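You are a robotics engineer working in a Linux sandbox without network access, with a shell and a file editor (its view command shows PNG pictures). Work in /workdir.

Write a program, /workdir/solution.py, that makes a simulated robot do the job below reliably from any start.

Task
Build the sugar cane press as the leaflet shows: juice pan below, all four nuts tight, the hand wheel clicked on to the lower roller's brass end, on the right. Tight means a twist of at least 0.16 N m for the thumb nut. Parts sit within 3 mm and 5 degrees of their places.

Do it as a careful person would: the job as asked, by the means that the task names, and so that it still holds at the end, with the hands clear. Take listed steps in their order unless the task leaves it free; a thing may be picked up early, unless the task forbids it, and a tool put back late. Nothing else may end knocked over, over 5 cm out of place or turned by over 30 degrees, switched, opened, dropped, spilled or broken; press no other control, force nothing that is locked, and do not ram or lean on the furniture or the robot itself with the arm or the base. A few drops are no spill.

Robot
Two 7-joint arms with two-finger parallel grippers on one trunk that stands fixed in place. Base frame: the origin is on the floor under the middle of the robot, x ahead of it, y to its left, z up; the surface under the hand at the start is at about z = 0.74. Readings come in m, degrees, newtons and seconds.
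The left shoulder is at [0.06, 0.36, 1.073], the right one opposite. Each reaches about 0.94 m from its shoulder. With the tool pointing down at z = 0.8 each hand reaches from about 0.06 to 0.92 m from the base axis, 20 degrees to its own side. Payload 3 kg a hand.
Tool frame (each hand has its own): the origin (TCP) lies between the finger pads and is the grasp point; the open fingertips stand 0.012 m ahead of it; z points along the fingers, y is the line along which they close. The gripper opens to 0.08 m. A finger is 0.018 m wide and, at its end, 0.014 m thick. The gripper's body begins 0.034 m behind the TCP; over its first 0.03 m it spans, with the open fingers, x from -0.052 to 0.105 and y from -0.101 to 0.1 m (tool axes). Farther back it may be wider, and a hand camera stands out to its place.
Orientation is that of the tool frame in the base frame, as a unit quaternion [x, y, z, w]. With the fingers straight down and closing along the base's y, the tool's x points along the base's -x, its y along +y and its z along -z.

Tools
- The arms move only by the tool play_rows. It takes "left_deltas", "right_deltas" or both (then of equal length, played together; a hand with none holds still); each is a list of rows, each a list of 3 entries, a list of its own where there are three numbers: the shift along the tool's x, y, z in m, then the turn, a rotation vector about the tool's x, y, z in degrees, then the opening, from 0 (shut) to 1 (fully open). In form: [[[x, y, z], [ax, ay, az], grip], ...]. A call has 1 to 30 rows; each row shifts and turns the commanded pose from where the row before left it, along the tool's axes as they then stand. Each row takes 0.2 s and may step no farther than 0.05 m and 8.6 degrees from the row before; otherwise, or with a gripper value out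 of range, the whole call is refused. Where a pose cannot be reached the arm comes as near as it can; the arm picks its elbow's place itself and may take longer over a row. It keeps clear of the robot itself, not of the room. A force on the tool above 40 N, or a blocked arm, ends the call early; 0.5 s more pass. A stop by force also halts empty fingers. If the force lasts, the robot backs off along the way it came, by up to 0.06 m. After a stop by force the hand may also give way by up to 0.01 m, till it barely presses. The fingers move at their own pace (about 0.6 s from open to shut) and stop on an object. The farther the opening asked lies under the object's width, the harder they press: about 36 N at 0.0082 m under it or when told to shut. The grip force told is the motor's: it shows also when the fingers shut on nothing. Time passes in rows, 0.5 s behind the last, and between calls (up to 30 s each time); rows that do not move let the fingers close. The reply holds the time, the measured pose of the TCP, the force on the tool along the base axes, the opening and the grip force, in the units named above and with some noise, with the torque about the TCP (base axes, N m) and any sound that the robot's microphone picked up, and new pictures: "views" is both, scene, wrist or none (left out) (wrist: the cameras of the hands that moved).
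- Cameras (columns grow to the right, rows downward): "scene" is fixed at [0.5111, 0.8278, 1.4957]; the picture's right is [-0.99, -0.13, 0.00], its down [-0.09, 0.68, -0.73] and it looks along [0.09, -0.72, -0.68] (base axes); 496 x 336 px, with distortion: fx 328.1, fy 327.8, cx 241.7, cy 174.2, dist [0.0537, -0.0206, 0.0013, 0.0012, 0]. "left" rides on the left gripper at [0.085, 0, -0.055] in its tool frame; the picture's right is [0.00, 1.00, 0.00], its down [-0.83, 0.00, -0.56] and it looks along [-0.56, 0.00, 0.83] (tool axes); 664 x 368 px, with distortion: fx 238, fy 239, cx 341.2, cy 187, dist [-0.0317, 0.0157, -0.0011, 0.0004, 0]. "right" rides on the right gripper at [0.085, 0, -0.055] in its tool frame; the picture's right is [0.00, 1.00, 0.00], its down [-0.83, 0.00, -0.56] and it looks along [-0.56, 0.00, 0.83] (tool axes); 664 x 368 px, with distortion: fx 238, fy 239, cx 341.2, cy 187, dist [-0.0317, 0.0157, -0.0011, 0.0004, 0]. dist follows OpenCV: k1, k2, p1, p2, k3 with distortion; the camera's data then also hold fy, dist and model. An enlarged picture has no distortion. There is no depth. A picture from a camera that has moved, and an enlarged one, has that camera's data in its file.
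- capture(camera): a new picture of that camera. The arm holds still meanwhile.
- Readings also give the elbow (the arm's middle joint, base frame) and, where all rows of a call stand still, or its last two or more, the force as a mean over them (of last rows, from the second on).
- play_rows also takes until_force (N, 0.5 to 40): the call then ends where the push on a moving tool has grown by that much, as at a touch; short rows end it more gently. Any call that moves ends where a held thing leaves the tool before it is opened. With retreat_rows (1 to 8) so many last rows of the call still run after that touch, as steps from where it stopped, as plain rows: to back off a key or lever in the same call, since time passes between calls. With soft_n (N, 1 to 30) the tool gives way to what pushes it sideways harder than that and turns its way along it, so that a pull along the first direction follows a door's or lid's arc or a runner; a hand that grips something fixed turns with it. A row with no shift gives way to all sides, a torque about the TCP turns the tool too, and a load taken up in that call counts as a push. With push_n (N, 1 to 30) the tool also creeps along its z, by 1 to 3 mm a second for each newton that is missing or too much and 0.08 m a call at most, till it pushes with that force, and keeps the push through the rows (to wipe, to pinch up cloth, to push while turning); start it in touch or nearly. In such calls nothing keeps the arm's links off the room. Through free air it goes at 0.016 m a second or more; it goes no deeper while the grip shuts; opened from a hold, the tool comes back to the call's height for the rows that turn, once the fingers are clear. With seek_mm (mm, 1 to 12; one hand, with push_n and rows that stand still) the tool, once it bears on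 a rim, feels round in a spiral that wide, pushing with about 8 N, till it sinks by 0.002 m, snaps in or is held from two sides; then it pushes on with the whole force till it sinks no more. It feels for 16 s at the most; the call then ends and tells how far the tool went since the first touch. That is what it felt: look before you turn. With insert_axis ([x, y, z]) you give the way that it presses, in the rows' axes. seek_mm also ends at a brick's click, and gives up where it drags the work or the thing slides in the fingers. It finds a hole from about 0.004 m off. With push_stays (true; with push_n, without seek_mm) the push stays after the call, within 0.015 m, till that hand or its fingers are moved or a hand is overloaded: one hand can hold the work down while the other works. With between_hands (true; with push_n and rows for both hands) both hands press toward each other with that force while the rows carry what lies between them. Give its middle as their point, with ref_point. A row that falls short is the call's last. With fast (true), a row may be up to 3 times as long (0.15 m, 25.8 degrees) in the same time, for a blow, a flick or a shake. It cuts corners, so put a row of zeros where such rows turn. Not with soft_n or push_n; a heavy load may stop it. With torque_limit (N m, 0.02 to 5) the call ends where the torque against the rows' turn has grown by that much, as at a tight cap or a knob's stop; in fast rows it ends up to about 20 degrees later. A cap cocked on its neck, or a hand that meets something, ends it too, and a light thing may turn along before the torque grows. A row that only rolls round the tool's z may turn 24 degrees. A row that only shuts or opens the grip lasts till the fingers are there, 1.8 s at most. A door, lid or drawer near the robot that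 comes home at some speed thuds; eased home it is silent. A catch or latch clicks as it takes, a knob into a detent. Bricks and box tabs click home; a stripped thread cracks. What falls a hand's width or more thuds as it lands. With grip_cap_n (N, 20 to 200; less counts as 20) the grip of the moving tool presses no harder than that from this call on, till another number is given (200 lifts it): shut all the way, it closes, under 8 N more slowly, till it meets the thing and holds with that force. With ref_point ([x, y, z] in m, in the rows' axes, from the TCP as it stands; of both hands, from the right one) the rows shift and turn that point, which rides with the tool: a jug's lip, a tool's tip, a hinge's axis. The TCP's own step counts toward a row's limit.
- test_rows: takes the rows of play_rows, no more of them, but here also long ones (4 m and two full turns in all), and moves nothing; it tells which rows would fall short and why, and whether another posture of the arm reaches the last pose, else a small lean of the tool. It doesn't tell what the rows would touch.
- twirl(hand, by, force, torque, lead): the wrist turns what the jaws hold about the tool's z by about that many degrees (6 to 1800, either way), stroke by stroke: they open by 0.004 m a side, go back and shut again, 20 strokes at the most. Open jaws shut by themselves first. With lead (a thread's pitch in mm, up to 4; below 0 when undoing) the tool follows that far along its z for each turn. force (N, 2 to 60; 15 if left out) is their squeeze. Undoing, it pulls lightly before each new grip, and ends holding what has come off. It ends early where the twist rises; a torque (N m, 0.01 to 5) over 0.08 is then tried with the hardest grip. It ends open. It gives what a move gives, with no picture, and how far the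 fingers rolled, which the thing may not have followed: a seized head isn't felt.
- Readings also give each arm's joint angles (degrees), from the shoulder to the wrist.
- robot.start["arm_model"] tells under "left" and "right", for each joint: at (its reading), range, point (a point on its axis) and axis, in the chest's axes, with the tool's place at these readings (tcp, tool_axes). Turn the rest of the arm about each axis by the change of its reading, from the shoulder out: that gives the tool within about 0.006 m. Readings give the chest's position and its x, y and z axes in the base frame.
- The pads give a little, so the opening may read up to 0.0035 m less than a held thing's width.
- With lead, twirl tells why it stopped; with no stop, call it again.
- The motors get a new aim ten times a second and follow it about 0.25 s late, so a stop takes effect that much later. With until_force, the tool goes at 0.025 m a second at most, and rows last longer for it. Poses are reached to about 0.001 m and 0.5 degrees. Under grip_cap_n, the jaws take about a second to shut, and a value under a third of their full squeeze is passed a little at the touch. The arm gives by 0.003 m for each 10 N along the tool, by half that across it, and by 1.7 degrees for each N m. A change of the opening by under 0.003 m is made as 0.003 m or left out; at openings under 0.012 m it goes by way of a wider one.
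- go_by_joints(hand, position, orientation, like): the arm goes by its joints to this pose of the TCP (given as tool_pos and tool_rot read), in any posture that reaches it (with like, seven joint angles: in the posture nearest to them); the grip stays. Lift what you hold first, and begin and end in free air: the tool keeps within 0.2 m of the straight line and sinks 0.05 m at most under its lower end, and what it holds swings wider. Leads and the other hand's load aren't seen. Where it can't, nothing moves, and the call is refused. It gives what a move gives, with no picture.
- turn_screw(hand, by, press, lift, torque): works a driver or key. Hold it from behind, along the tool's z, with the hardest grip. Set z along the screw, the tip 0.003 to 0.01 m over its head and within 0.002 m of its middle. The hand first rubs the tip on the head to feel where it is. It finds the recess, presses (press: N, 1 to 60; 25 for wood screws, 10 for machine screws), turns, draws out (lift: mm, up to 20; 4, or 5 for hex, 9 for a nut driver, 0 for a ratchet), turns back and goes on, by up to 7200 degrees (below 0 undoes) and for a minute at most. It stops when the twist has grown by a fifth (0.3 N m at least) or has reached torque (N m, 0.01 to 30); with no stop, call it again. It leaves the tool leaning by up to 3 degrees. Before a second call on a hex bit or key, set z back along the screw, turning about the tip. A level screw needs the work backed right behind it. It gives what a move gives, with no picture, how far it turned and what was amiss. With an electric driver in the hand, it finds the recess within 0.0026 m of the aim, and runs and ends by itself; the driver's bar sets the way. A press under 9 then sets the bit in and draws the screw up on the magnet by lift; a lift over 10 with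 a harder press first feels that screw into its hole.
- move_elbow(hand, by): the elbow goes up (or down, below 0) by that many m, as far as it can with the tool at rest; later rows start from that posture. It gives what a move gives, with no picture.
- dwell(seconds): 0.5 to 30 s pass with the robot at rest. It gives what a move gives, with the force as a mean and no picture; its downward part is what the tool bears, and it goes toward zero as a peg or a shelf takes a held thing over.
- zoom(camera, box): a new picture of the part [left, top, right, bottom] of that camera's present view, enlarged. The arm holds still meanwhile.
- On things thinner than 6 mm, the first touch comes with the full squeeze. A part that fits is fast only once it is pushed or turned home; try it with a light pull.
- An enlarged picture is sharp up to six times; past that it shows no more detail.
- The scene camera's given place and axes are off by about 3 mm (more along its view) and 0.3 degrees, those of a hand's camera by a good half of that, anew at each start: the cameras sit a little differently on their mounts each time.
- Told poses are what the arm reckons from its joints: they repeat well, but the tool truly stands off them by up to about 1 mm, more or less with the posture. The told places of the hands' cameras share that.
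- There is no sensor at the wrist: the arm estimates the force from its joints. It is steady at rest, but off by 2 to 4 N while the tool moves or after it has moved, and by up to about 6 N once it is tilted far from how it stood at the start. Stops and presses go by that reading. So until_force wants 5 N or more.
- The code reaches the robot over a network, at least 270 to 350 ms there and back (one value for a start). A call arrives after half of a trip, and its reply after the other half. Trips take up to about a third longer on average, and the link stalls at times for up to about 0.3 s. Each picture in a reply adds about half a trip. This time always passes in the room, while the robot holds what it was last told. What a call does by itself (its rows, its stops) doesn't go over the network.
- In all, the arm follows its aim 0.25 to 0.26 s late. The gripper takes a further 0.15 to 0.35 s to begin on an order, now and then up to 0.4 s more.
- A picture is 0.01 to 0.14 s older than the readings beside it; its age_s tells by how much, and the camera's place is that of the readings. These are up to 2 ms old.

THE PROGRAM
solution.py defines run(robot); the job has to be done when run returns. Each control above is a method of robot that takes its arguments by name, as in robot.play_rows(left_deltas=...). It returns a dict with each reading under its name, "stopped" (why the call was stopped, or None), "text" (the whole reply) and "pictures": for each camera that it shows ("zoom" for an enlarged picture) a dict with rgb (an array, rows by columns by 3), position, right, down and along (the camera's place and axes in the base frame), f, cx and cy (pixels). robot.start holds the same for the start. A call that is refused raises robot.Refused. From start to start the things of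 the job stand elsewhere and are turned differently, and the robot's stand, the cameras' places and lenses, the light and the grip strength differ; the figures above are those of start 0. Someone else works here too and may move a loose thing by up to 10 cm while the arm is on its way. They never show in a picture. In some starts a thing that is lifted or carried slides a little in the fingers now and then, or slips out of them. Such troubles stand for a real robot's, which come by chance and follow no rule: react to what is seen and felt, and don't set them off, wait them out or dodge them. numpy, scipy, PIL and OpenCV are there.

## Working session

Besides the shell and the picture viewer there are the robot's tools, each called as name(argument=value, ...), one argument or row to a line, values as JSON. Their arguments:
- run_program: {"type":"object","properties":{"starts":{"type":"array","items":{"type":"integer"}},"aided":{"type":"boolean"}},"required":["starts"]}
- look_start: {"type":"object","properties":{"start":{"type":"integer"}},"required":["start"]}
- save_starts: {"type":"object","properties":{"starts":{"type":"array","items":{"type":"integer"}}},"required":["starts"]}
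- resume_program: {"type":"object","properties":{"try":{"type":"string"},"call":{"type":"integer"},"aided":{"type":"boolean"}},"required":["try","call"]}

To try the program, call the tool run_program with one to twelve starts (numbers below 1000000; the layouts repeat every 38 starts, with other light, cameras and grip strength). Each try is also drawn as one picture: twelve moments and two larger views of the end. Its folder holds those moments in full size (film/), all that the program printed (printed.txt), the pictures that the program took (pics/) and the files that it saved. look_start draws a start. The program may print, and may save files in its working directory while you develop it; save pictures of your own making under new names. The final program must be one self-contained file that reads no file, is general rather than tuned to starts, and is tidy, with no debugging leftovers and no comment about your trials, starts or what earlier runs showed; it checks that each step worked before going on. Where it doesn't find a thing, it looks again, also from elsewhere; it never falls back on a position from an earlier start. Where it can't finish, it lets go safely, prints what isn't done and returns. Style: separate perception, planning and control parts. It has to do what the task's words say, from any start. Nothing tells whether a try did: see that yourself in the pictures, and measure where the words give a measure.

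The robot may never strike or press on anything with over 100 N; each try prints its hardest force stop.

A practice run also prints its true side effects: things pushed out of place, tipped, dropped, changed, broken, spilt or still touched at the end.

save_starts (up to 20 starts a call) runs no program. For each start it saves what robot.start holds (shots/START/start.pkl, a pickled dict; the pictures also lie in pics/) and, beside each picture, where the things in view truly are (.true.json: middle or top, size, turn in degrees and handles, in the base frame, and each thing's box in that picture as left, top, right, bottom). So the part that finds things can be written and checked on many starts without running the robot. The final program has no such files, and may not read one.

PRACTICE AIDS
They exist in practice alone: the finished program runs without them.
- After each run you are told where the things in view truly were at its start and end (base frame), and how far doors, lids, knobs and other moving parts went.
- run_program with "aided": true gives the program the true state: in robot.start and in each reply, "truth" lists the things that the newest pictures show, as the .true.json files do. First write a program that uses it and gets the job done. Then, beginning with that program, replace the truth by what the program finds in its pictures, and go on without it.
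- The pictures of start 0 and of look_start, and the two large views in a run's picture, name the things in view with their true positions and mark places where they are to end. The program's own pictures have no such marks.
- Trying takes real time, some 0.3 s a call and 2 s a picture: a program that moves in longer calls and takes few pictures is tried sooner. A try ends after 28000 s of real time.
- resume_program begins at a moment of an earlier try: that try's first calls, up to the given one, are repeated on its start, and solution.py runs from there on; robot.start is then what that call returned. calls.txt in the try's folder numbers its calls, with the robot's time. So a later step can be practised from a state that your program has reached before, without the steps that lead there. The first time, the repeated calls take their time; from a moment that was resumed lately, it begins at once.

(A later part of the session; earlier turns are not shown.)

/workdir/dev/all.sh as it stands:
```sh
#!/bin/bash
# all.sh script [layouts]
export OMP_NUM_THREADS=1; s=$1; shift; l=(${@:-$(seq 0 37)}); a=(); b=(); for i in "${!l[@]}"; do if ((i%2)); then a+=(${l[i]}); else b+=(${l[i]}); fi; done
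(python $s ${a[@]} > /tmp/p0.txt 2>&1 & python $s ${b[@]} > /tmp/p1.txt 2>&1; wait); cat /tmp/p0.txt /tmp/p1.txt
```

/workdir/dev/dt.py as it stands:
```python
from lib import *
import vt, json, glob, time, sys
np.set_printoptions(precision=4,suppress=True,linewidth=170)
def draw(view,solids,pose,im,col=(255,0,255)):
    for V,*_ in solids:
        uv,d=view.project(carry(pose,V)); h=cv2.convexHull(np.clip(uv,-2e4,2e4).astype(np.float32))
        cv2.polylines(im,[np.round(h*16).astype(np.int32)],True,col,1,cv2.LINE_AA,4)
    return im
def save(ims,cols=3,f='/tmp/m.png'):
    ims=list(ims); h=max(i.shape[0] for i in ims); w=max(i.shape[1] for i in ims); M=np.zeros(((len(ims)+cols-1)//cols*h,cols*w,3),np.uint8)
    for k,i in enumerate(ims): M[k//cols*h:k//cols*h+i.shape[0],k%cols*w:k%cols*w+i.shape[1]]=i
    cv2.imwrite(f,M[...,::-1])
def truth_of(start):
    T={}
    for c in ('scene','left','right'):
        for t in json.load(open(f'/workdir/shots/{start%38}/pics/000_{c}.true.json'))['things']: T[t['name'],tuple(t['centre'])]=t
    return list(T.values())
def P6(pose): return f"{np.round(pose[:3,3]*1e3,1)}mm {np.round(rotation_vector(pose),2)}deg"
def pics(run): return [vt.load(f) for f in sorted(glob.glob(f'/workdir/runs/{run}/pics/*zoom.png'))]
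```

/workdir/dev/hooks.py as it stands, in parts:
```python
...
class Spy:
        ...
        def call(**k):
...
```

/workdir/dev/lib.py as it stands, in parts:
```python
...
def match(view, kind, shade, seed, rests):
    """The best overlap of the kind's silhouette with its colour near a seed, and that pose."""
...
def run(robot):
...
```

View /workdir/runs/028_start41/film.png

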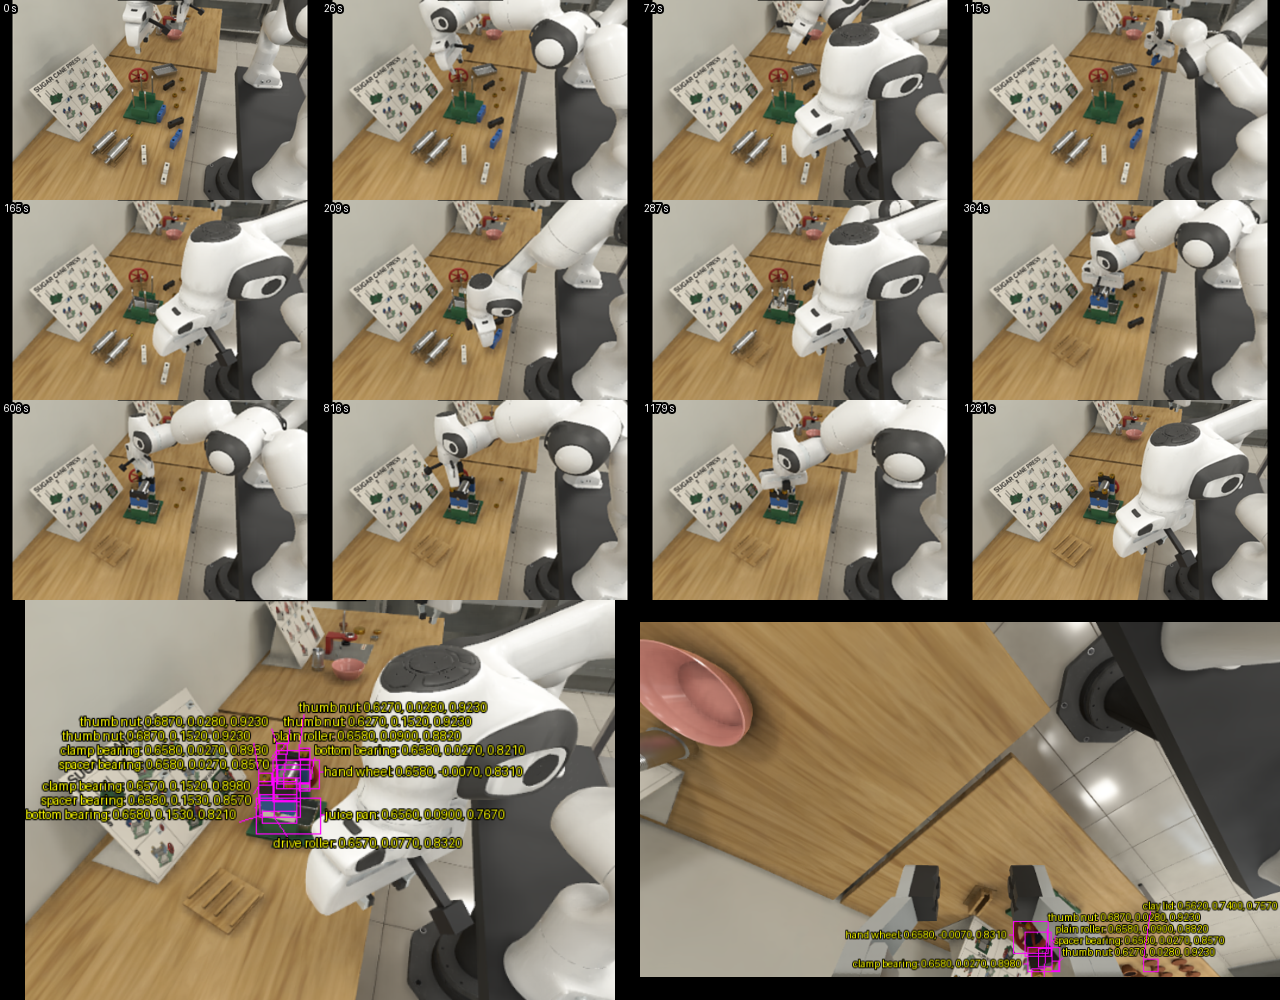

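```bash
cd /workdir; grep -h '^#' runs/028_start52/log.txt | cut -c1-250 | tail -n +4 | sed 's/array//g; s/  */ /g'
```

```text
# 43 take right juice pan [ 0.6714 -0.4238 0.755 ] to [ 0.7076 -0.0602 0.7661] 0.3 0.9
# 50 held juice pan [-0.4 0. -1.2]mm [-0.02 -0.12 -0.16]deg {'grey': 1.0} 0.0027 true [([-0.1, 0.6, 0.1], 42.0, 0)]
# 54 held juice pan [ 0.7 -0.3 -0.1]mm [-0.44 -1.45 0.06]deg {'grey': 0.33} 0.0027 true [([-1.0, 1.1, 0.6], 90.0, 0)]
# 56 lowered juice pan [0.4 0.2 1.1]
# 59 installed True juice pan cpu 17 true [([0.707, -0.059, 0.767], 90.0, 0)] [ 0.7076 -0.0602 0.7661]
# 59 take right bottom bearing [0.5409 0.3351 0.751 ] to [ 0.7075 -0.1222 0.8202] 1.7 2.2
# 66 held bottom bearing [ 0.9 0.6 -1.1]mm [-0.19 -0.12 0.06]deg {'hole': 1.0, 'white': 0.97} 0.0199 true [([0.0, 0.6, 0.1], 120.0, 0)]
# 67 RECOVER <run_path>.Trouble: no free way for the right hand
# 73 held bottom bearing [ 0.5 0.7 -1.2]mm [-0.24 -0.05 0.06]deg {'hole': 1.0, 'white': 0.95} 0.0199 true [([0.1, 0.3, -0.1], 150.0, 0)]
# 77 take left bottom bearing [0.4877 0.4447 0.751 ] to [ 0.7075 -0.1222 0.8202] 1.8 1.9
# 86 held bottom bearing [ 0.2 -0.8 -0.3]mm [ 0.16 0.23 -0.07]deg {'hole': 0.94, 'white': 1.0} 0.0199 true [([0.4, -0.0, 0.4], 150.0, 0)]
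# 91 held bottom bearing [-0.1 0.3 -0.7]mm [ 0.01 -0.36 -0.02]deg {'hole': 1.0, 'white': 0.7} 0.0199 true [([-0.3, 0.2, -0.3], -90.0, 0)]
# 96 lowered bottom bearing [-0.3 0.2 43.6]
# 99 installed True bottom bearing cpu 21 true [([0.708, -0.123, 0.821], -90.0, 0)] [ 0.7075 -0.1222 0.8202]
# 99 take left bottom bearing [0.6051 0.2134 0.751 ] to [0.4877 0.3697 0.751 ] 0.5 0.9
# 106 held bottom bearing [-0.1 -0.3 0.1]mm [-0.06 -0.45 -0.31]deg {'hole': 1.0, 'white': 0.98} 0.0195 true [([-0.6, -0.2, 0.2], -34.0, 0)]
# 110 held bottom bearing [-0.2 -0.6 0.7]mm [-0.09 -0.26 -0.46]deg {'hole': 0.99, 'white': 0.99} 0.0195 true [([-0.3, 0.1, 0.3], 90.0, 0)]
# 114 take left bottom bearing [0.4877 0.3697 0.751 ] to [0.7076 0.0018 0.82 ] 1.3 2.7
# 121 held bottom bearing [-0.8 -0.5 0.4]mm [-0.01 -0.4 -0.12]deg {'hole': 1.0, 'white': 1.0} 0.0191 true [([0.1, -0.4, -0.0], 90.0, 0)]
# 125 held bottom bearing [-0.4 -0.7 -0.1]mm [-0.09 -0.48 -0.03]deg {'hole': 1.0, 'white': 0.58} 0.0191 true [([0.5, -0.3, -0.0], 90.0, 1)]
# 127 lowered bottom bearing [-0.9 -0.7 64.2]
# 130 installed True bottom bearing cpu 23 true [] [0.7076 0.0018 0.82 ]
# 130 take left drive roller [0.7064 0.2094 0.77 ] to [ 0.7076 -0.0601 0.8311] 0.7 0.8
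# 137 held drive roller [-0.6 0.1 -7.5]mm [-0.05 -5.98 0.06]deg {'grey': 0.56} 0.0433 true [([-11.8, -0.3, 0.0], 178.0, 90)]
# 141 held drive roller [ 1.4 -0.4 -9. ]mm [-0.04 0.18 0.05]deg {'grey': 0.53} 0.0433 true [([-11.1, -0.6, 0.2], -14.0, 90)]
# 143 lowered drive roller [ 0.1 -0.1 -4.1]
# 146 installed True drive roller cpu 24 true [([0.709, -0.072, 0.827], -134.0, 84)] [ 0.7076 -0.0601 0.8311]
# 146 take right spacer bearing [0.5303 0.0459 0.765 ] to [ 0.7075 -0.1221 0.8562] 0.2 1.8
# 155 held spacer bearing [-1. -0. -0.5]mm [-0.38 -0.55 -0.03]deg {'blue': 1.0, 'hole': 1.0} 0.0199 true [([0.1, 0.4, 0.0], -97.0, 0)]
# 159 held spacer bearing [-0.7 -0.2 -0.1]mm [-0.53 -0.41 -0.01]deg {'blue': 0.98, 'hole': 1.0} 0.0199 true [([0.8, 0.2, 0.6], -90.0, 1)]
# 161 lowered spacer bearing [ 0.2 0.6 11. ]
# 164 installed True spacer bearing cpu 25 true [([0.708, -0.121, 0.858], -90.0, 1)] [ 0.7075 -0.1221 0.8562]
# 164 take left spacer bearing [ 0.5562 -0.1568 0.765 ] to [0.7076 0.0019 0.856 ] 0.6 2.0
# 173 held spacer bearing [-0.9 -0. 0.2]mm [ 0.25 -1.36 -0.12]deg {'blue': 0.96, 'hole': 0.97} 0.0199 true [([-0.5, 0.7, -0.1], 136.0, 0)]
# 177 held spacer bearing [-0.1 0.1 0.2]mm [ 0.08 -0.06 -0.04]deg {'blue': 0.99, 'hole': 0.99} 0.0199 true [([-0.0, 0.6, 0.1], 90.0, 0)]
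# 179 lowered spacer bearing [-0.2 -0.8 20.4]
# 182 installed True spacer bearing cpu 26 true [([0.707, 0.002, 0.844], 89.0, 2)] [0.7076 0.0019 0.856 ]
# 182 take left plain roller [0.7864 0.2064 0.77 ] to [ 0.7075 -0.0601 0.8811] 0.7 0.7
# 189 held plain roller [-0.5 -0. -7.4]mm [ 0.05 -5.92 -0.11]deg {'grey': 0.52} 0.0433 true [([1.6, -0.1, 0.0], 178.0, 90)]
# 193 held plain roller [ 1.5 0.2 -9.4]mm [-0.01 0.14 -0.14]deg {'grey': 0.55} 0.0433 true [([1.3, -0.0, -0.5], -10.0, 90)]
# 195 lowered plain roller [ 0.8 -1. -3.3]
# 198 installed True plain roller cpu 27 true [([0.707, -0.058, 0.876], -27.0, 84)] [ 0.7075 -0.0601 0.8811]
# 198 take right clamp bearing [ 0.5313 -0.0544 0.756 ] to [ 0.7074 -0.122 0.8972] 0.2 1.1
# 207 held clamp bearing [-1.3 0.1 -0. ]mm [-0.03 -0.73 -0.02]deg {'black': 0.9, 'hole': 1.0} 0.0199 true [([1.1, -0.6, 0.0], -111.0, 0)]
# 211 held clamp bearing [-0.1 0. 0.5]mm [-0.16 -0.49 0.02]deg {'black': 0.99, 'hole': 1.0} 0.0199 true [([1.7, 0.2, 0.7], -90.0, 0)]
# 213 lowered clamp bearing [ 0.1 -0.1 10.6]
# 216 installed True clamp bearing cpu 27 true [([0.706, -0.122, 0.899], -90.0, 3)] [ 0.7074 -0.122 0.8972]
# 216 take right clamp bearing [0.4873 0.1924 0.756 ] to [0.7076 0.002 0.897 ] 0.2 1.1
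# 223 held clamp bearing [-1.3 -0.6 0.1]mm [-0.09 -0.4 0.01]deg {'black': 0.81, 'hole': 1.0} 0.0199 true [([0.2, -0.4, -0.0], 175.0, 0)]
# 227 held clamp bearing [-1.4 -0.1 -0.4]mm [ 0.04 -0.31 -0.04]deg {'black': 0.99, 'hole': 0.99} 0.0199 true [([0.1, -0.3, -0.5], 90.0, 0)]
# 229 lowered clamp bearing [-0. -0.7 11.7]
# 232 installed True clamp bearing cpu 28 true [([0.707, 0.002, 0.885], 90.0, 2)] [0.7076 0.002 0.897 ]
# 232 take right thumb nut [ 0.5656 -0.2748 0.7485] to [ 0.7374 -0.122 0.9217] 1.1 0.7
# 239 held thumb nut [ 0.2 -0.1 -0.9]mm [-0.07 -0.7 0. ]deg {'brass': 1.0, 'hole': 1.0} 0.0273 true [([1.4, -0.2, -0.5], -148.0, 0)]
# 243 held thumb nut [-1.2 -0.7 -0. ]mm [-0.11 -1.04 -0. ]deg {'brass': 1.0, 'hole': 1.0} 0.0273 true [([1.6, -0.9, 0.2], -134.0, 0)]
# 251 installed True thumb nut cpu 30 true [([0.737, -0.122, 0.923], -127.0, 0)] [ 0.7374 -0.122 0.9217]
# 251 take left thumb nut [ 0.4945 -0.2419 0.7485] to [0.7375 0.002 0.9215] 0.8 0.9
# 260 held thumb nut [-0.5 -0.3 -0.4]mm [-0.16 -1.42 -0. ]deg {'brass': 0.86, 'hole': 1.0} 0.0273 true [([-0.7, 0.6, -0.5], 108.0, 0)]
# 264 held thumb nut [-1.7 0.3 1. ]mm [-0. -1.03 0. ]deg {'brass': 1.0, 'hole': 1.0} 0.0273 true [([-0.9, 0.1, 0.7], 137.0, 0)]
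# 272 installed True thumb nut cpu 31 true [([0.737, 0.002, 0.923], 137.0, 0)] [0.7375 0.002 0.9215]
# 272 take right thumb nut [ 0.5035 -0.3117 0.7485] to [ 0.6774 -0.122 0.9217] 1.5 0.7
# 281 held thumb nut [-0. 0. -0.9]mm [ 0. -0.63 -0. ]deg {'brass': 0.99, 'hole': 1.0} 0.0254 true [([0.8, -0.6, -0.5], 51.0, 0)]
# 285 held thumb nut [-1.2 0.1 -0.1]mm [-0.02 -0.64 0. ]deg {'brass': 0.99, 'hole': 1.0} 0.0254 true [([1.4, 0.0, 0.1], 66.0, 0)]
# 293 installed True thumb nut cpu 33 true [([0.677, -0.122, 0.923], 71.0, 0)] [ 0.6774 -0.122 0.9217]
# 293 take right thumb nut [ 0.4942 -0.3988 0.7485] to [0.6775 0.002 0.9215] 1.7 0.7
# 300 held thumb nut [-0.2 0.2 -1.2]mm [ 0.01 -0.96 0. ]deg {'brass': 1.0, 'hole': 1.0} 0.0273 true [([0.2, -0.2, -0.5], -118.0, 0)]
# 304 held thumb nut [-1.3 0.8 -0.1]mm [ 0.06 -0.91 -0. ]deg {'brass': 1.0, 'hole': 1.0} 0.0273 true [([0.8, 0.4, 0.5], -88.0, 0)]
# 312 installed True thumb nut cpu 34 true [([0.677, 0.002, 0.923], -88.0, 0)] [0.6775 0.002 0.9215]
# 312 take right hand wheel [ 0.6807 -0.2193 0.8045] to [ 0.7075 -0.1561 0.8312] 0.9 1.3
# 319 held hand wheel [-0.8 0.1 -2.6]mm [ 0.24 -0.75 -0.03]deg {'brass': 0.0, 'red': 0.75} 0.0254 true [([-1.7, -0.2, -2.3], 101.0, 92)]
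# 323 held hand wheel [-0.3 -0.3 -2.7]mm [ 0.15 1.38 -0.05]deg {'brass': 0.0, 'red': 0.75} 0.0254 true [([-1.9, -0.1, -2.6], 84.0, 91)]
# 338 RECOVER <run_path>.Trouble: the hand wheel does not go on to the brass end
# 344 held hand wheel [ 1.8 0.6 -2. ]mm [ 0.09 8.36 -0.12]deg {'brass': 0.03, 'red': 0.86} 0.0254 true [([-0.4, 0.8, -1.3], 87.0, 99)]
# 348 take right hand wheel [0.5327 0.1147 0.8045] to [ 0.7075 -0.1561 0.8312] 0.8 1.3
# 351 RECOVER <run_path>.Trouble: the hand wheel is not where it was
# 397 installed False hand wheel cpu 52 true [] [ 0.7075 -0.1561 0.8312]
```

```bash
cd /workdir; grep -h '^#' runs/028_start41/log.txt | grep -E 'held|lowered|installed' | cut -c1-200 | sed 's/array//g; s/  */ /g'
```

```text
# 52 held spacer bearing [-0.1 -0.1 -0.6]mm [-0.34 -0.34 -0.12]deg {'blue': 0.89, 'hole': 1.0} 0.0198 true [([0.7, -0.1, -0.0], -6.0, 0)]
# 56 held spacer bearing [-0.7 -0.3 0.1]mm [-0. -0.59 -0.16]deg {'blue': 0.84, 'hole': 1.0} 0.0198 true [([0.4, 0.0, 0.9], -29.0, 0)]
# 69 held juice pan [-0.3 0.1 -0.7]mm [ 0.13 -0.44 -0.17]deg {'grey': 0.88} 0.0027 true [([-1.5, 1.0, 0.0], -53.0, 0)]
# 73 held juice pan [ 2.4 0.4 -1.2]mm [-0.49 -0.68 0.16]deg {'grey': 0.38} 0.0027 true [([-1.3, -0.2, 0.4], 90.0, 0)]
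# 75 lowered juice pan [0.2 0.3 1.3]
# 78 installed True juice pan cpu 21 true [([0.656, 0.09, 0.767], 90.0, 0)] [0.656 0.0892 0.7659]
# 87 held bottom bearing [ 1.1 0. -1. ]mm [ 0.09 0.57 -0.03]deg {'hole': 0.93, 'white': 0.97} 0.0198 true [([0.1, 0.2, -0.2], 2.0, 0)]
# 92 held bottom bearing [-0.1 -0.5 -0.4]mm [ 0.15 0.58 -0.09]deg {'hole': 1.0, 'white': 0.72} 0.0198 true [([0.0, -1.1, 0.7], 91.0, 0)]
# 94 lowered bottom bearing [0.2 0.3 6.7]
# 97 installed True bottom bearing cpu 22 true [([0.657, 0.028, 0.821], 91.0, 0)] [0.6562 0.0272 0.82 ]
# 105 held bottom bearing [ 0.9 -0. -1.1]mm [ 0.29 0.11 -0.06]deg {'hole': 0.93, 'white': 0.97} 0.0198 true [([-0.2, -0.6, -0.2], -160.0, 0)]
# 110 held bottom bearing [ 0.6 -0.2 -1.3]mm [ 0.16 -0.06 -0.06]deg {'hole': 1.0, 'white': 0.86} 0.0198 true [([0.1, -0.7, -0.7], -89.0, 0)]
# 112 lowered bottom bearing [ 0.6 -0.4 8.6]
# 115 installed True bottom bearing cpu 24 true [([0.657, 0.151, 0.821], -90.0, 0)] [0.6559 0.1512 0.8199]
# 122 held drive roller [ 0. -0. -8.7]mm [ 0.03 -4.56 -0.07]deg {'grey': 0.55} 0.0433 true [([-11.6, -0.1, 0.0], 161.0, 90)]
# 126 held drive roller [ 1.1 0. -10.6]mm [-0.01 0.03 0.09]deg {'grey': 0.6} 0.0433 true [([-11.8, -0.4, -0.4], 178.0, 90)]
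# 128 lowered drive roller [0.4 1. 0.4]
# 131 installed True drive roller cpu 25 true [([0.658, 0.079, 0.832], -180.0, 90)] [0.6561 0.0892 0.8309]
# 140 held spacer bearing [-1.1 0.2 0.3]mm [ 0.11 -0.26 0.03]deg {'blue': 0.92, 'hole': 1.0} 0.0198 true [([-2.0, -0.5, 0.4], -18.0, 0)]
# 144 held spacer bearing [-1.5 -0.4 0.9]mm [-0.02 -0.12 -0.04]deg {'blue': 0.97, 'hole': 1.0} 0.0198 true [([-1.9, 0.5, 1.0], -89.0, 0)]
# 146 lowered spacer bearing [ 0.4 0.2 18.8]
# 149 installed True spacer bearing cpu 26 true [([0.657, 0.028, 0.857], -90.0, 0)] [0.6562 0.0273 0.856 ]
# 156 held spacer bearing [ 0.2 0.1 -0.6]mm [ 0.13 -0.44 0.01]deg {'blue': 0.99, 'hole': 0.97} 0.0198 true [([-0.6, -0.1, -0.5], -30.0, 0)]
# 160 held spacer bearing [-0.2 0.7 -1.8]mm [-0.06 -0.82 0.1 ]deg {'blue': 0.98, 'hole': 1.0} 0.0198 true [([0.4, -0.4, -0.5], 90.0, 0)]
# 162 lowered spacer bearing [0.1 0.2 2.6]
# 165 installed True spacer bearing cpu 27 true [([0.657, 0.153, 0.857], 90.0, 0)] [0.6559 0.1513 0.8559]
# 174 held plain roller [ 0.2 0.9 -7.5]mm [-0.1 -2.86 0.41]deg {'grey': 0.48} 0.0433 true [([1.7, -0.3, 0.0], 161.0, 90)]
# 178 held plain roller [ 1.1 0.2 -8. ]mm [0. 1.32 0.38]deg {'grey': 0.4} 0.0433 true [([1.2, -0.2, 1.1], -177.0, 90)]
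# 180 lowered plain roller [ 0.2 -0.7 0.6]
# 183 installed True plain roller cpu 28 true [([0.657, 0.09, 0.882], 179.0, 90)] [0.6561 0.0893 0.8809]
# 190 held clamp bearing [-1.5 0.1 -0.3]mm [ 0.06 -0.72 -0.02]deg {'black': 0.8, 'hole': 1.0} 0.0194 true [([0.6, 0.2, -0.0], -31.0, 0)]
# 194 held clamp bearing [-0.9 0.7 -0.6]mm [ 0.26 -0.62 -0. ]deg {'black': 0.8, 'hole': 1.0} 0.0194 true [([-0.7, 0.7, -0.2], -90.0, 0)]
# 196 lowered clamp bearing [-0.3 -0.2 11. ]
# 199 installed True clamp bearing cpu 29 true [([0.657, 0.027, 0.898], -90.0, 0)] [0.6563 0.0273 0.897 ]
# 206 held clamp bearing [-1. 0. -0.2]mm [ 0.11 -0.84 -0.04]deg {'black': 0.66, 'hole': 1.0} 0.0198 true [([0.2, -0.5, -0.0], -46.0, 0)]
# 210 held clamp bearing [-0.4 -0. -0.5]mm [-0.07 -0.57 -0.14]deg {'black': 0.78, 'hole': 1.0} 0.0198 true [([-0.3, -0.6, 0.6], -89.0, 0)]
# 212 lowered clamp bearing [-0.1 0.2 11.5]
# 215 installed True clamp bearing cpu 30 true [([0.657, 0.152, 0.898], -90.0, 0)] [0.656 0.1513 0.8969]
# 222 held thumb nut [ 0.5 0.2 -1.4]mm [ 0. -0.74 0. ]deg {'brass': 0.96, 'hole': 1.0} 0.0255 true [([0.3, -0.3, -0.5], -36.0, 0)]
# 226 held thumb nut [-1.1 0.3 -0.2]mm [-0.05 -2.07 -0. ]deg {'brass': 1.0, 'hole': 1.0} 0.0255 true [([-0.3, -0.6, 0.6], -21.0, 0)]
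# 234 installed True thumb nut cpu 33 true [([0.687, 0.028, 0.923], -21.0, 0)] [0.6863 0.0274 0.9215]
# 241 held thumb nut [-0.3 -0.2 -1.1]mm [-0.02 -0.99 -0. ]deg {'brass': 1.0, 'hole': 1.0} 0.027 true [([-0.3, -0.1, -0.5], -157.0, 0)]
# 245 held thumb nut [-1.1 0.2 0. ]mm [ 0.04 -0.71 0. ]deg {'brass': 1.0, 'hole': 1.0} 0.027 true [([0.2, 0.7, 0.6], -126.0, 0)]
# 253 installed True thumb nut cpu 35 true [([0.687, 0.152, 0.923], -126.0, 0)] [0.686 0.1514 0.9214]
# 260 held thumb nut [-0.2 0.3 -1.5]mm [ 0.03 -0.65 0. ]deg {'brass': 1.0, 'hole': 1.0} 0.0255 true [([-0.5, 0.2, -0.5], -172.0, 0)]
# 264 held thumb nut [-1.1 0.2 -0.8]mm [ 0.03 -2.01 0. ]deg {'brass': 1.0, 'hole': 1.0} 0.0255 true [([0.1, 0.1, 0.6], -157.0, 0)]
# 272 installed True thumb nut cpu 37 true [([0.627, 0.028, 0.923], -157.0, 0)] [0.6263 0.0272 0.9215]
# 279 held thumb nut [ 0.3 -0.1 -1.2]mm [-0. -1.64 0. ]deg {'brass': 1.0, 'hole': 1.0} 0.0255 true [([0.8, -0.0, -0.5], 142.0, 0)]
# 283 held thumb nut [-0.4 -0. -0. ]mm [-0.06 -2.1 -0. ]deg {'brass': 1.0, 'hole': 1.0} 0.0255 true [([0.3, 0.5, 0.8], 157.0, 0)]
# 291 installed True thumb nut cpu 39 true [([0.627, 0.152, 0.923], 157.0, 0)] [0.626 0.1512 0.9214]
# 300 held hand wheel [-0.1 -0.4 -2.8]mm [ 0.39 -1.2 -0.03]deg {'brass': 0.0, 'red': 0.7} 0.0251 true [([-2.1, 0.5, -2.7], 114.0, 92)]
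# 304 held hand wheel [-1.8 -0.7 -1.3]mm [ 0.33 -0.54 -0.05]deg {'brass': 0.0, 'red': 0.77} 0.0251 true [([-1.8, 0.4, -2.1], -98.0, 89)]
# 327 installed True hand wheel cpu 40 true [([0.658, -0.007, 0.831], 4.0, 90)] [ 0.6563 -0.0068 0.831 ]
```

```bash
cd /workdir; cat dev/lg.sh; awk '$1>=123 && $1<=130' runs/028_start52/log.txt | cut -c1-260; ls runs/028_start52 runs/028_start52/pics | head -120 | tr '\n' ' '; cat dev/mont.py
```

```text
#!/bin/bash
# lg.sh run from [to]: compact log
sed -E "s/stopped in row ([0-9]+) \([a-z]+ hand\): the force on the tool changed by as much as was asked.*/TOUCH row \1/; s/play_rows //; s/\{\} //; s/'until_force'/uf/; s/ M \[[^]]*\]//; s/ J \[[^]]*\]//" /workdir/runs/$1/log.txt | awk -v a=$2 -v b=${3:-99999} '{n=($1=="#")?$2:$1} n+0>=a && n+0<=b' | cut -c1-${W:-200}
124 232.1 play_rows left 12 {} [0.7066, 0.0023, 0.9614] F [-1.9, -0.6, -2.3] M [0.05, -0.18, -0.18] w 0.0191 38.0 J [22.7, 40.9, 8.8, 75.0, -6.4, 64.3, 31.7]  
126 234.2 play_rows left 3 {} [0.7063, 0.0016, 0.9489] F [-1.6, -1.5, -1.6] M [0.26, -0.25, -0.14] w 0.0191 38.0 J [22.8, 42.0, 8.6, 74.8, -6.3, 64.0, 32.1]  
127 237.4 play_rows left 12 {'until_force': 7.0} [0.7063, 0.002, 0.8904] F [-0.2, -0.8, -0.8] M [0.33, -0.15, -0.1] w 0.0191 38.1 J [23.1, 46.0, 8.1, 76.7, -6.8, 58.0, 32.4]  
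128 238.9 play_rows left 1 {} [0.7073, 0.0051, 0.8898] F [-0.7, 4.8, -1.4] M [0.09, -0.14, -0.17] w 0.0265 0.1 J [22.9, 46.0, 8.1, 76.9, -6.8, 58.0, 32.3]  
129 240.8 play_rows left 5 {} [0.7058, 0.0022, 1.0246] F [-0.8, -0.2, -1.3] M [-0.03, -0.2, -0.11] w 0.0273 0.1 J [23.1, 38.5, 8.7, 69.3, -5.5, 72.8, 31.7]  
runs/028_start52: calls.txt film film.png held_050.jpg held_050.pkl held_054.jpg held_054.pkl held_066.jpg held_066.pkl held_073.jpg held_073.pkl held_086.jpg held_086.pkl held_091.jpg held_091.pkl held_106.jpg held_106.pkl held_110.jpg held_110.pkl held_121.jpg held_121.pkl held_125.jpg held_125.pkl held_137.jpg held_137.pkl held_141.jpg held_141.pkl held_155.jpg held_155.pkl held_159.jpg held_159.pkl held_173.jpg held_173.pkl held_177.jpg held_177.pkl held_189.jpg held_189.pkl held_193.jpg held_193.pkl held_207.jpg held_207.pkl held_211.jpg held_211.pkl held_223.jpg held_223.pkl held_227.jpg held_227.pkl held_239.jpg held_239.pkl held_243.jpg held_243.pkl held_260.jpg held_260.pkl held_264.jpg held_264.pkl held_281.jpg held_281.pkl held_285.jpg held_285.pkl held_300.jpg held_300.pkl held_304.jpg held_304.pkl held_319.jpg held_319.pkl held_323.jpg held_323.pkl held_344.jpg held_344.pkl log.txt pics printed.txt solution.py state_043_survey.pkl state_059_jui.pkl state_067_trouble.pkl state_099_bot.pkl state_130_bot.pkl state_146_dri.pkl state_164_spa.pkl state_182_spa.pkl state_198_pla.pkl state_216_cla.pkl state_232_cla.pkl state_251_thu.pkl state_272_thu.pkl state_293_thu.pkl state_312_thu.pkl state_338_trouble.pkl state_351_trouble.pkl state_397_han.pkl  runs/028_start52/pics: 000_left.json 000_left.png 000_right.json 000_right.png 000_scene.json 000_scene.png 006_zoom.json 006_zoom.png 010_zoom.json 010_zoom.png 016_zoom.json 016_zoom.png 021_zoom.json 021_zoom.png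 025_zoom.json 025_zoom.png 028_zoom.json 028_zoom.png 036_zoom.json 036_zoom.png 041_zoom.json 041_zoom.png 046_zoom.json 046_zoom.png 050_zoom.json 050_zoom.png import sys,cv2,numpy as np
out=sys.argv[1]; cols=int(sys.argv[2]); sc=float(sys.argv[3]); fs=sys.argv[4:]
ims=[cv2.imread(f) for f in fs]
ims=[cv2.resize(i,None,fx=sc,fy=sc,interpolation=cv2.INTER_CUBIC if sc>1 else cv2.INTER_AREA) for i in ims]
h=max(i.shape[0] for i in ims); w=max(i.shape[1] for i in ims)
rows=(len(ims)+cols-1)//cols
M=np.zeros((rows*h,cols*w,3),np.uint8)
for k,i in enumerate(ims):
    M[k//cols*h:k//cols*h+i.shape[0],k%cols*w:k%cols*w+i.shape[1]]=i
cv2.imwrite(out,M)
```

```bash
cd /workdir; R=runs/028_start52; ls $R/pics/*zoom.png | sed 's/.*\///; s/_zoom.png//' | tr '\n' ' '; python dev/mont.py /tmp/m.png 3 0.7 $R/held_125.jpg $R/pics/130_zoom.png $R/pics/099_zoom.png $R/pics/146_zoom.png $R/pics/137_zoom.png $R/held_091.jpg; grep -n -A1 -E '^12[7-9]' $R/calls.txt | cut -c1-200 | head
```

```text
006 010 016 021 025 028 036 041 046 050 053 057 062 067 074 078 082 091 102 107 113 122 126 131 135 143 147 152 158 161 166 170 176 181 186 190 196 201 206 210 216 219 223 228 233 239 243 247 253 256 260 264 270 273 277 281 293 298 302 307 318 323 327 331 341 344 349 353 363 366 371 375 396 403 409 413 418 421 425 428 433 436 439 442 447 451 127:127 237.4 s play_rows
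128:128 238.9 s play_rows
129:129 240.8 s play_rows
130-130 241.2 s zoom[ WARN:0@0.016] global loadsave.cpp:275 findDecoder imread_('runs/028_start52/pics/130_zoom.png'): can't open/read file: check file path/integrity
[ WARN:0@0.016] global loadsave.cpp:275 findDecoder imread_('runs/028_start52/pics/099_zoom.png'): can't open/read file: check file path/integrity
[ WARN:0@0.016] global loadsave.cpp:275 findDecoder imread_('runs/028_start52/pics/146_zoom.png'): can't open/read file: check file path/integrity
[ WARN:0@0.016] global loadsave.cpp:275 findDecoder imread_('runs/028_start52/pics/137_zoom.png'): can't open/read file: check file path/integrity
Traceback (most recent call last):
  File "/workdir/dev/mont.py", line 4, in <module>
    ims=[cv2.resize(i,None,fx=sc,fy=sc,interpolation=cv2.INTER_CUBIC if sc>1 else cv2.INTER_AREA) for i in ims]
         ~~~~~~~~~~^^^^^^^^^^^^^^^^^^^^^^^^^^^^^^^^^^^^^^^^^^^^^^^^^^^^^^^^^^^^^^^^^^^^^^^^^^^^^^
cv2.error: OpenCV(4.12.0) /io/opencv/modules/imgproc/src/resize.cpp:4208: error: (-215:Assertion failed) !ssize.empty() in function 'resize'
```

View /tmp/m.png

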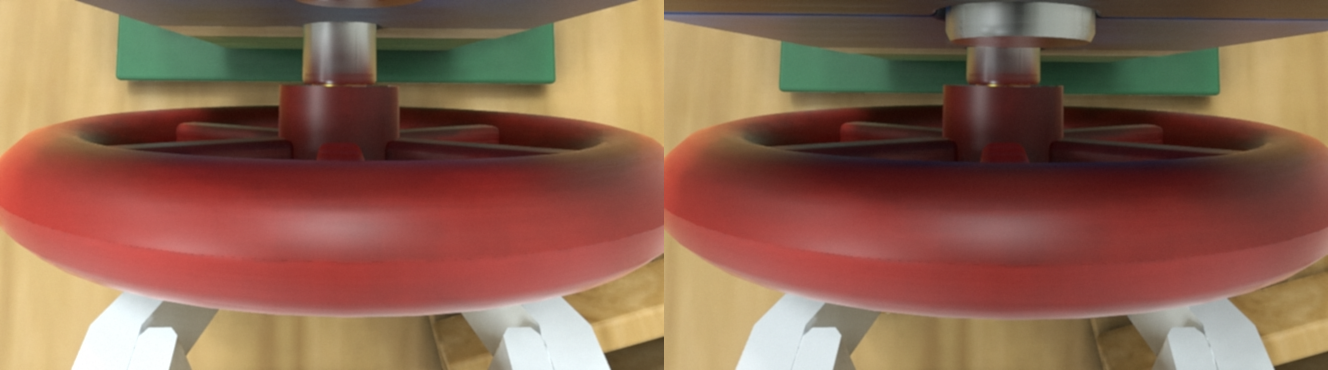

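```bash
cd /workdir; cat > dev/pic.py <<'E'
# pic.py RUN cols scale call... (or file names) -> /tmp/m.png
import sys,re,glob,os,subprocess
def table(R):
    z=[int(re.match(r'\d+',l).group()) for l in open(f'{R}/calls.txt') if re.match(r'\d+',l) and l.split()[-1]=='zoom']
    p=sorted(glob.glob(f'{R}/pics/*_zoom.png'),key=lambda f:int(os.path.basename(f).split('_')[0]))
    return dict(zip(z[len(z)-len(p):],p))
if __name__=='__main__':
    R='/workdir/runs/'+sys.argv[1]; T=table(R)
    if len(sys.argv)<3: print(list(T)); sys.exit()
    fs=[T[min(T,key=lambda n:abs(n-int(a)))] if a.isdigit() else f'{R}/{a}' for a in sys.argv[4:]]
    if os.path.exists('/tmp/m.png'): os.remove('/tmp/m.png')
    subprocess.run(['python','/workdir/dev/mont.py','/tmp/m.png',sys.argv[2],sys.argv[3],*fs])
E
python dev/pic.py 028_start52; python dev/pic.py 028_start52 3 0.65 held_125.jpg 130 99 146 141 held_091.jpg
```

```text
[5, 9, 13, 17, 20, 23, 29, 33, 37, 40, 43, 46, 50, 54, 59, 62, 66, 73, 82, 86, 91, 99, 102, 106, 110, 117, 121, 125, 130, 133, 137, 141, 146, 151, 155, 159, 164, 169, 173, 177, 182, 185, 189, 193, 198, 203, 207, 211, 216, 219, 223, 227, 232, 235, 239, 243, 251, 256, 260, 264, 272, 277, 281, 285, 293, 296, 300, 304, 312, 315, 319, 323, 344, 351, 357, 360, 365, 368, 372, 375, 380, 383, 386, 389, 394, 397]
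```

View /tmp/m.png

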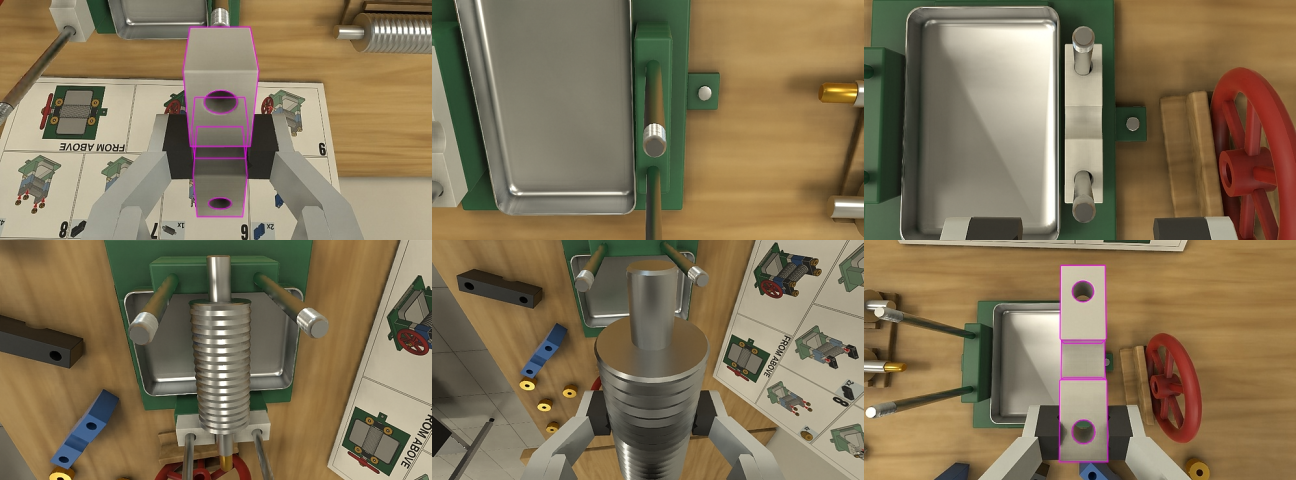

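```bash
cd /workdir; cat > /tmp/y.py <<'E'
def run(robot):
    def T(r): return [(t['centre'], t['yaw'], t['tilt']) for t in r.get('truth', []) if t['name']=='bottom bearing']
    z=[[0,0,0],[0,0,0]]
    def show(r): print(r.get('left_tool_pos'), r.get('left_force'), r.get('left_grip_width'), r.get('heard'), T(r))
    show(robot.play_rows(left_deltas=[z+[0]],views='both'))
    for i in range(4): show(robot.play_rows(left_deltas=[[[0,0,0.005],[0,0,0],0]]*3,until_force=7,views='both'))
    show(robot.play_rows(left_deltas=[z+[0.027/0.08]],views='both'))
    show(robot.play_rows(left_deltas=[z+[0.027/0.08]],views='both'))
E
cp /tmp/y.py solution.py
```

```text
(no output)
```

resume_program(
  try="runs/028_start52",
  call=126,
  aided=true,
)

```text
start 52: the program ran to its end; ended at 247 s after 7 calls; force stops 0; side effects: none; picture: runs/029_start52/film.png
truly, at the start (base frame, m): juice pan middle [0.668, -0.423, 0.755], turned 42.0 degrees; bottom bearing middle [0.541, 0.334, 0.751], turned 120.0 degrees; bottom bearing middle [0.604, 0.213, 0.751], turned -35.0 degrees; spacer bearing middle [0.528, 0.047, 0.765], turned -97.0 degrees; spacer bearing middle [0.555, -0.156, 0.765], turned 136.0 degrees; clamp bearing middle [0.486, 0.191, 0.756], turned 175.0 degrees; clamp bearing middle [0.531, -0.054, 0.756], turned -111.0 degrees; drive roller middle [0.704, 0.197, 0.77], turned 178.0 degrees; plain roller middle [0.785, 0.207, 0.77], turned 178.0 degrees; thumb nut middle [0.493, -0.242, 0.748], turned 108.0 degrees; thumb nut middle [0.564, -0.275, 0.748], turned -148.0 degrees; thumb nut middle [0.502, -0.312, 0.748], turned 57.0 degrees; thumb nut middle [0.493, -0.399, 0.748], turned -118.0 degrees; hand wheel middle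 [0.68, -0.22, 0.805], turned 96.0 degrees; roller rest middle [0.743, 0.209, 0.748], turned -92.0 degrees
truly, at the end (base frame, m): juice pan middle [0.707, -0.059, 0.767], turned 90.0 degrees; bottom bearing middle [0.708, -0.123, 0.821], turned -90.0 degrees; bottom bearing middle [0.707, 0.002, 0.821], turned 91.0 degrees; spacer bearing middle [0.528, 0.047, 0.765], turned -97.0 degrees; spacer bearing middle [0.555, -0.156, 0.765], turned 136.0 degrees; clamp bearing middle [0.486, 0.191, 0.756], turned 175.0 degrees; clamp bearing middle [0.531, -0.054, 0.756], turned -111.0 degrees; drive roller middle [0.704, 0.197, 0.77], turned 178.0 degrees; plain roller middle [0.785, 0.207, 0.77], turned 178.0 degrees; thumb nut middle [0.493, -0.242, 0.748], turned 108.0 degrees; thumb nut middle [0.564, -0.275, 0.748], turned -148.0 degrees; thumb nut middle [0.502, -0.312, 0.748], turned 57.0 degrees; thumb nut middle [0.493, -0.399, 0.748], turned -118.0 degrees; hand wheel middle [0.68, -0.22, 0.805], turned 96.0 degrees; roller rest middle [0.743, 0.209, 0.748], turned -92.0 degrees; wheel holder middle [0.68, -0.216, 0.757], turned -84.0 degrees
[0.7064, 0.0018, 0.9489] [-1.5, -1.5, -1.7] 0.0191 None [([0.708, -0.123, 0.821], -90.0, 0), ([0.706, 0.001, 0.943], 90.0, 0)]
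[0.7066, 0.0019, 0.9346] [-1.1, -1.7, -1.7] 0.0191 None [([0.708, -0.123, 0.821], -90.0, 0), ([0.706, 0.001, 0.928], 90.0, 0)]
[0.7069, 0.0018, 0.9194] [-2.0, -1.8, -2.2] 0.0191 None [([0.708, -0.123, 0.821], -90.0, 0), ([0.707, 0.002, 0.913], 90.0, 0)]
[0.7062, 0.0016, 0.9036] [-1.0, -1.1, -0.6] 0.0191 None [([0.708, -0.123, 0.821], -90.0, 0), ([0.706, 0.001, 0.897], 90.0, 0)]
[0.7063, 0.0017, 0.8894] [-0.6, -1.5, -0.9] 0.0191 None [([0.708, -0.123, 0.821], -90.0, 0), ([0.706, 0.002, 0.883], 90.0, 0)]
[0.7075, 0.0053, 0.8888] [-0.5, 4.3, -1.2] 0.0265 None [([0.708, -0.123, 0.821], -90.0, 0), ([0.707, 0.001, 0.883], 90.0, 1)]
[0.7074, 0.0053, 0.8887] [-0.6, 4.3, -1.3] 0.0265 None [([0.708, -0.123, 0.821], -90.0, 0), ([0.707, 0.001, 0.883], 90.0, 1)]
```

```bash
cd /workdir
cd dev; cat t_plan2.py top.py; ./all.sh t_diag.py 1 4 8 11 12 13 17 20 21 22 32 34 2>&1 | cut -c1-170 | grep -v '^        grip' 
```

```text
from t_plan import *
def setup(s):
    o=L[s]; sc=Scene(); fr=sc.frame=placed(np.eye(4),o['frame'][:3,3]); sc.things=things_of(o); chest=shift(*o['start']['chest position'])
    arms={h:Arm(o['model'][h],chest) for h in ('left','right')}
    leaf=o['leaflet'] if o['leaflet'] is not None else shift(fr[0,3]+0.2,fr[1,3]+0.04,TABLE)
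    sc.fixed=[carry_balls(fr,FRAME.balls),carry_balls(leaf,LEAFLET.balls)]+[carry_balls(t.pose,STANDS[t.kind]) for t in sc.things if t.kind in STANDS]
    sc.wall=leaf[0,3]+0.19
    sc.ground=fr[:3,3]+np.array([(x,y,0) for x in np.arange(-0.24,0.13,GROUND_STEP) for y in np.arange(-0.36,0.58,GROUND_STEP)])
    return sc,Planner(arms,sc)
if __name__=='__main__':
  for s in map(int,sys.argv[1:]) if sys.argv[1:] else L:
    sc,P=setup(s); line=f'{s:2d} '; t0=time.time(); side=None
    for k,H in HANDLING.items():
        for seat in H.seats:
            for i in range(4):
                tr=P.seating(k,seat,side)
                if tr: break
                d=P.detour(k,seat)
                if not d: break
                line+=f'[{d.thing.kind.name[:3]}>{d.side[0]}]'; d.thing.pose=d.put.part
            if tr is None: t=sc.loose(k)[0]; line+=f'{k.name[:3].upper()}:---- '
            else: t=tr.thing; side=tr.side; line+=f'{k.name[:3]}:{side[0]}{tr.take.cost:.1f}+{tr.put.cost:.1f} '
            t.pose=sc.frame@seat; t.seated=True
    print(line,round(time.time()-t0),flush=True)
from t_plan2 import *
COL={'juice pan':(160,160,160),'bottom bearing':(255,255,255),'spacer bearing':(60,90,255),'clamp bearing':(0,0,0),'thumb nut':(255,200,0),'hand wheel':(255,0,0),'drive roller':(200,120,0),'plain roller':(0,200,200)}
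def top(sc,label='',k=420):
    im=np.full((int(0.66*k),int(1.1*k),3),(150,120,90),np.uint8); f=sc.frame[:3,3]
    def px(p): return int((0.62-(p[1]-f[1]))*k),int((0.36-(p[0]-f[0]))*k)
    for i,b in enumerate(sc.fixed+list(sc.stands.values())):
        for p in b: cv2.circle(im,px(p),1,(0,130,0) if i==0 else (220,200,220),-1)
    for t in sc.things:
        for p in t.balls(): cv2.circle(im,px(p),1,COL[t.kind.name],-1)
    for sy in (0.36,-0.36): cv2.circle(im,px((0.06,sy)),int(0.80*k),(255,255,0),1)
    cv2.putText(im,label,(5,20),0,0.6,(255,255,255),1); return im
if __name__=='__main__':
    save([top(setup(s)[0],f"{s} {L[s]['frame'][:2,3].round(2)} {L[s]['leaflet'] is not None}") for s in map(int,sys.argv[1:])],3)
4 [0.655 0.092]
    clamp bearing rel [-0.029  0.114] abs [0.626 0.206] yaw 26 seat [0.    0.062] takes [0, 0] puts [48, 27]
11 [0.656 0.037]
    bottom bearing rel [0.142 0.071] abs [0.798 0.108] yaw -80 seat [0.    0.062] takes [0, 0] puts [4, 4]
13 [0.604 0.036]
    clamp bearing rel [ 0.031 -0.128] abs [ 0.635 -0.092] yaw -179 seat [0.    0.062] takes [0, 0] puts [50, 44]
20 [ 0.706 -0.062]
    thumb nut rel [ 0.017 -0.137] abs [ 0.723 -0.199] yaw 141 seat [-0.03   0.062] takes [0, 0] puts [89, 89]
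22 [0.655 0.089]
    clamp bearing rel [ 0.011 -0.137] abs [ 0.666 -0.048] yaw -178 seat [0.    0.062] takes [0, 0] puts [47, 27]
34 [ 0.755 -0.008]
    bottom bearing rel [0.151 0.131] abs [0.906 0.123] yaw -99 seat [0.    0.062] takes [0, 0] puts [4, 2]
1 [0.556 0.089]
    clamp bearing rel [ 0.114 -0.071] abs [0.67  0.018] yaw -122 seat [0.    0.062] takes [0, 0] puts [52, 44]
8 [0.557 0.186]
    clamp bearing rel [ 0.133 -0.049] abs [0.69  0.137] yaw -107 seat [0.    0.062] takes [0, 0] puts [52, 29]
12 [0.657 0.038]
    spacer bearing rel [0.123 0.168] abs [0.78  0.206] yaw 78 seat [0.    0.062] takes [0, 0] puts [13, 10]
17 [ 0.657 -0.008]
    clamp bearing rel [ 0.06  -0.134] abs [ 0.717 -0.142] yaw 47 seat [0.    0.062] takes [0, 0] puts [46, 40]
21 [0.658 0.139]
    thumb nut rel [ 0.047 -0.149] abs [ 0.705 -0.01 ] yaw -167 seat [-0.03   0.062] takes [0, 0] puts [90, 38]
32 [0.605 0.044]
    clamp bearing rel [ 0.063 -0.143] abs [ 0.668 -0.099] yaw -177 seat [0.    0.062] takes [0, 0] puts [50, 44]
```

```bash
cd /workdir/dev; python top.py 1 4 8 11 12 13 17 20 21 22 32 34 10 2 9; cat t_plan.py | head -30; grep -n "def save" -A8 *.py | head -20
```

```text
from dt import *
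import pickle
L=pickle.load(open('/workdir/dev/layouts.pkl','rb'))
KN={k.name:k for k in LOOSE_KINDS}
def things_of(o):
    out=[]
    for t in o['truth']:
        k=KN.get(t['name'])
        if k is None: continue
        yaw=t['yaw']
        if k in BEARINGS or k is PAN: yaw+=90
        if k in ROLLERS: yaw=wrap(yaw+180)
        if k is WHEEL: yaw-=90
        p=placed(turn(Z,yaw),t['centre'])
        if k is DRIVE_ROLLER: p=p@shift(y=0.013)
        out.append(Thing(k,p))
    return out
if __name__=='__main__':
  for s in map(int,sys.argv[1:]) if sys.argv[1:] else L:
    o=L[s]; fr=o['frame']; things=things_of(o); chest=shift(*o['start']['chest position'])
    arms={h:Arm(o['model'][h],chest) for h in ('left','right')}
    leaf=shift(fr[0,3]+0.135+(0.06 if s==34 else 0.03),fr[1,3]+0.04,TABLE)
    fixed=[carry_balls(fr,FRAME.balls),carry_balls(leaf,LEAFLET.balls)]+[carry_balls(t.pose,STANDS[t.kind]) for t in things if t.kind in STANDS]
    line=f'{s:2d} '; t0=time.time()
    for k,H in HANDLING.items():
        for seat in H.seats:
            best=None
            for t in things:
                if t.kind is not k or t.seated: continue
                room=Room(np.vstack(fixed+[u.balls() for u in things if u is not t]),leaf[0,3]+0.19)
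dt.py:9:def save(ims,cols=3,f='/tmp/m.png'):
dt.py-10-    ims=list(ims); h=max(i.shape[0] for i in ims); w=max(i.shape[1] for i in ims); M=np.zeros(((len(ims)+cols-1)//cols*h,cols*w,3),np.uint8)
dt.py-11-    for k,i in enumerate(ims): M[k//cols*h:k//cols*h+i.shape[0],k%cols*w:k%cols*w+i.shape[1]]=i
dt.py-12-    cv2.imwrite(f,M[...,::-1])
dt.py-13-def truth_of(start):
dt.py-14-    T={}
dt.py-15-    for c in ('scene','left','right'):
dt.py-16-        for t in json.load(open(f'/workdir/shots/{start%38}/pics/000_{c}.true.json'))['things']: T[t['name'],tuple(t['centre'])]=t
dt.py-17-    return list(T.values())
--
eng0.py:76:def save(ims,cols=3,f='/tmp/m.png'):
eng0.py-77-    ims=list(ims); h=max(i.shape[0] for i in ims); w=max(i.shape[1] for i in ims); M=np.zeros(((len(ims)+cols-1)//cols*h,cols*w,3),np.uint8)
eng0.py-78-    for k,i in enumerate(ims): M[k//cols*h:k//cols*h+i.shape[0],k%cols*w:k%cols*w+i.shape[1]]=i
eng0.py-79-    cv2.imwrite(f,M[...,::-1])
eng0.py-80-def cvec(C): return np.r_[C[:3,3]*1e3,rotation_vector(C)].round(2)
```

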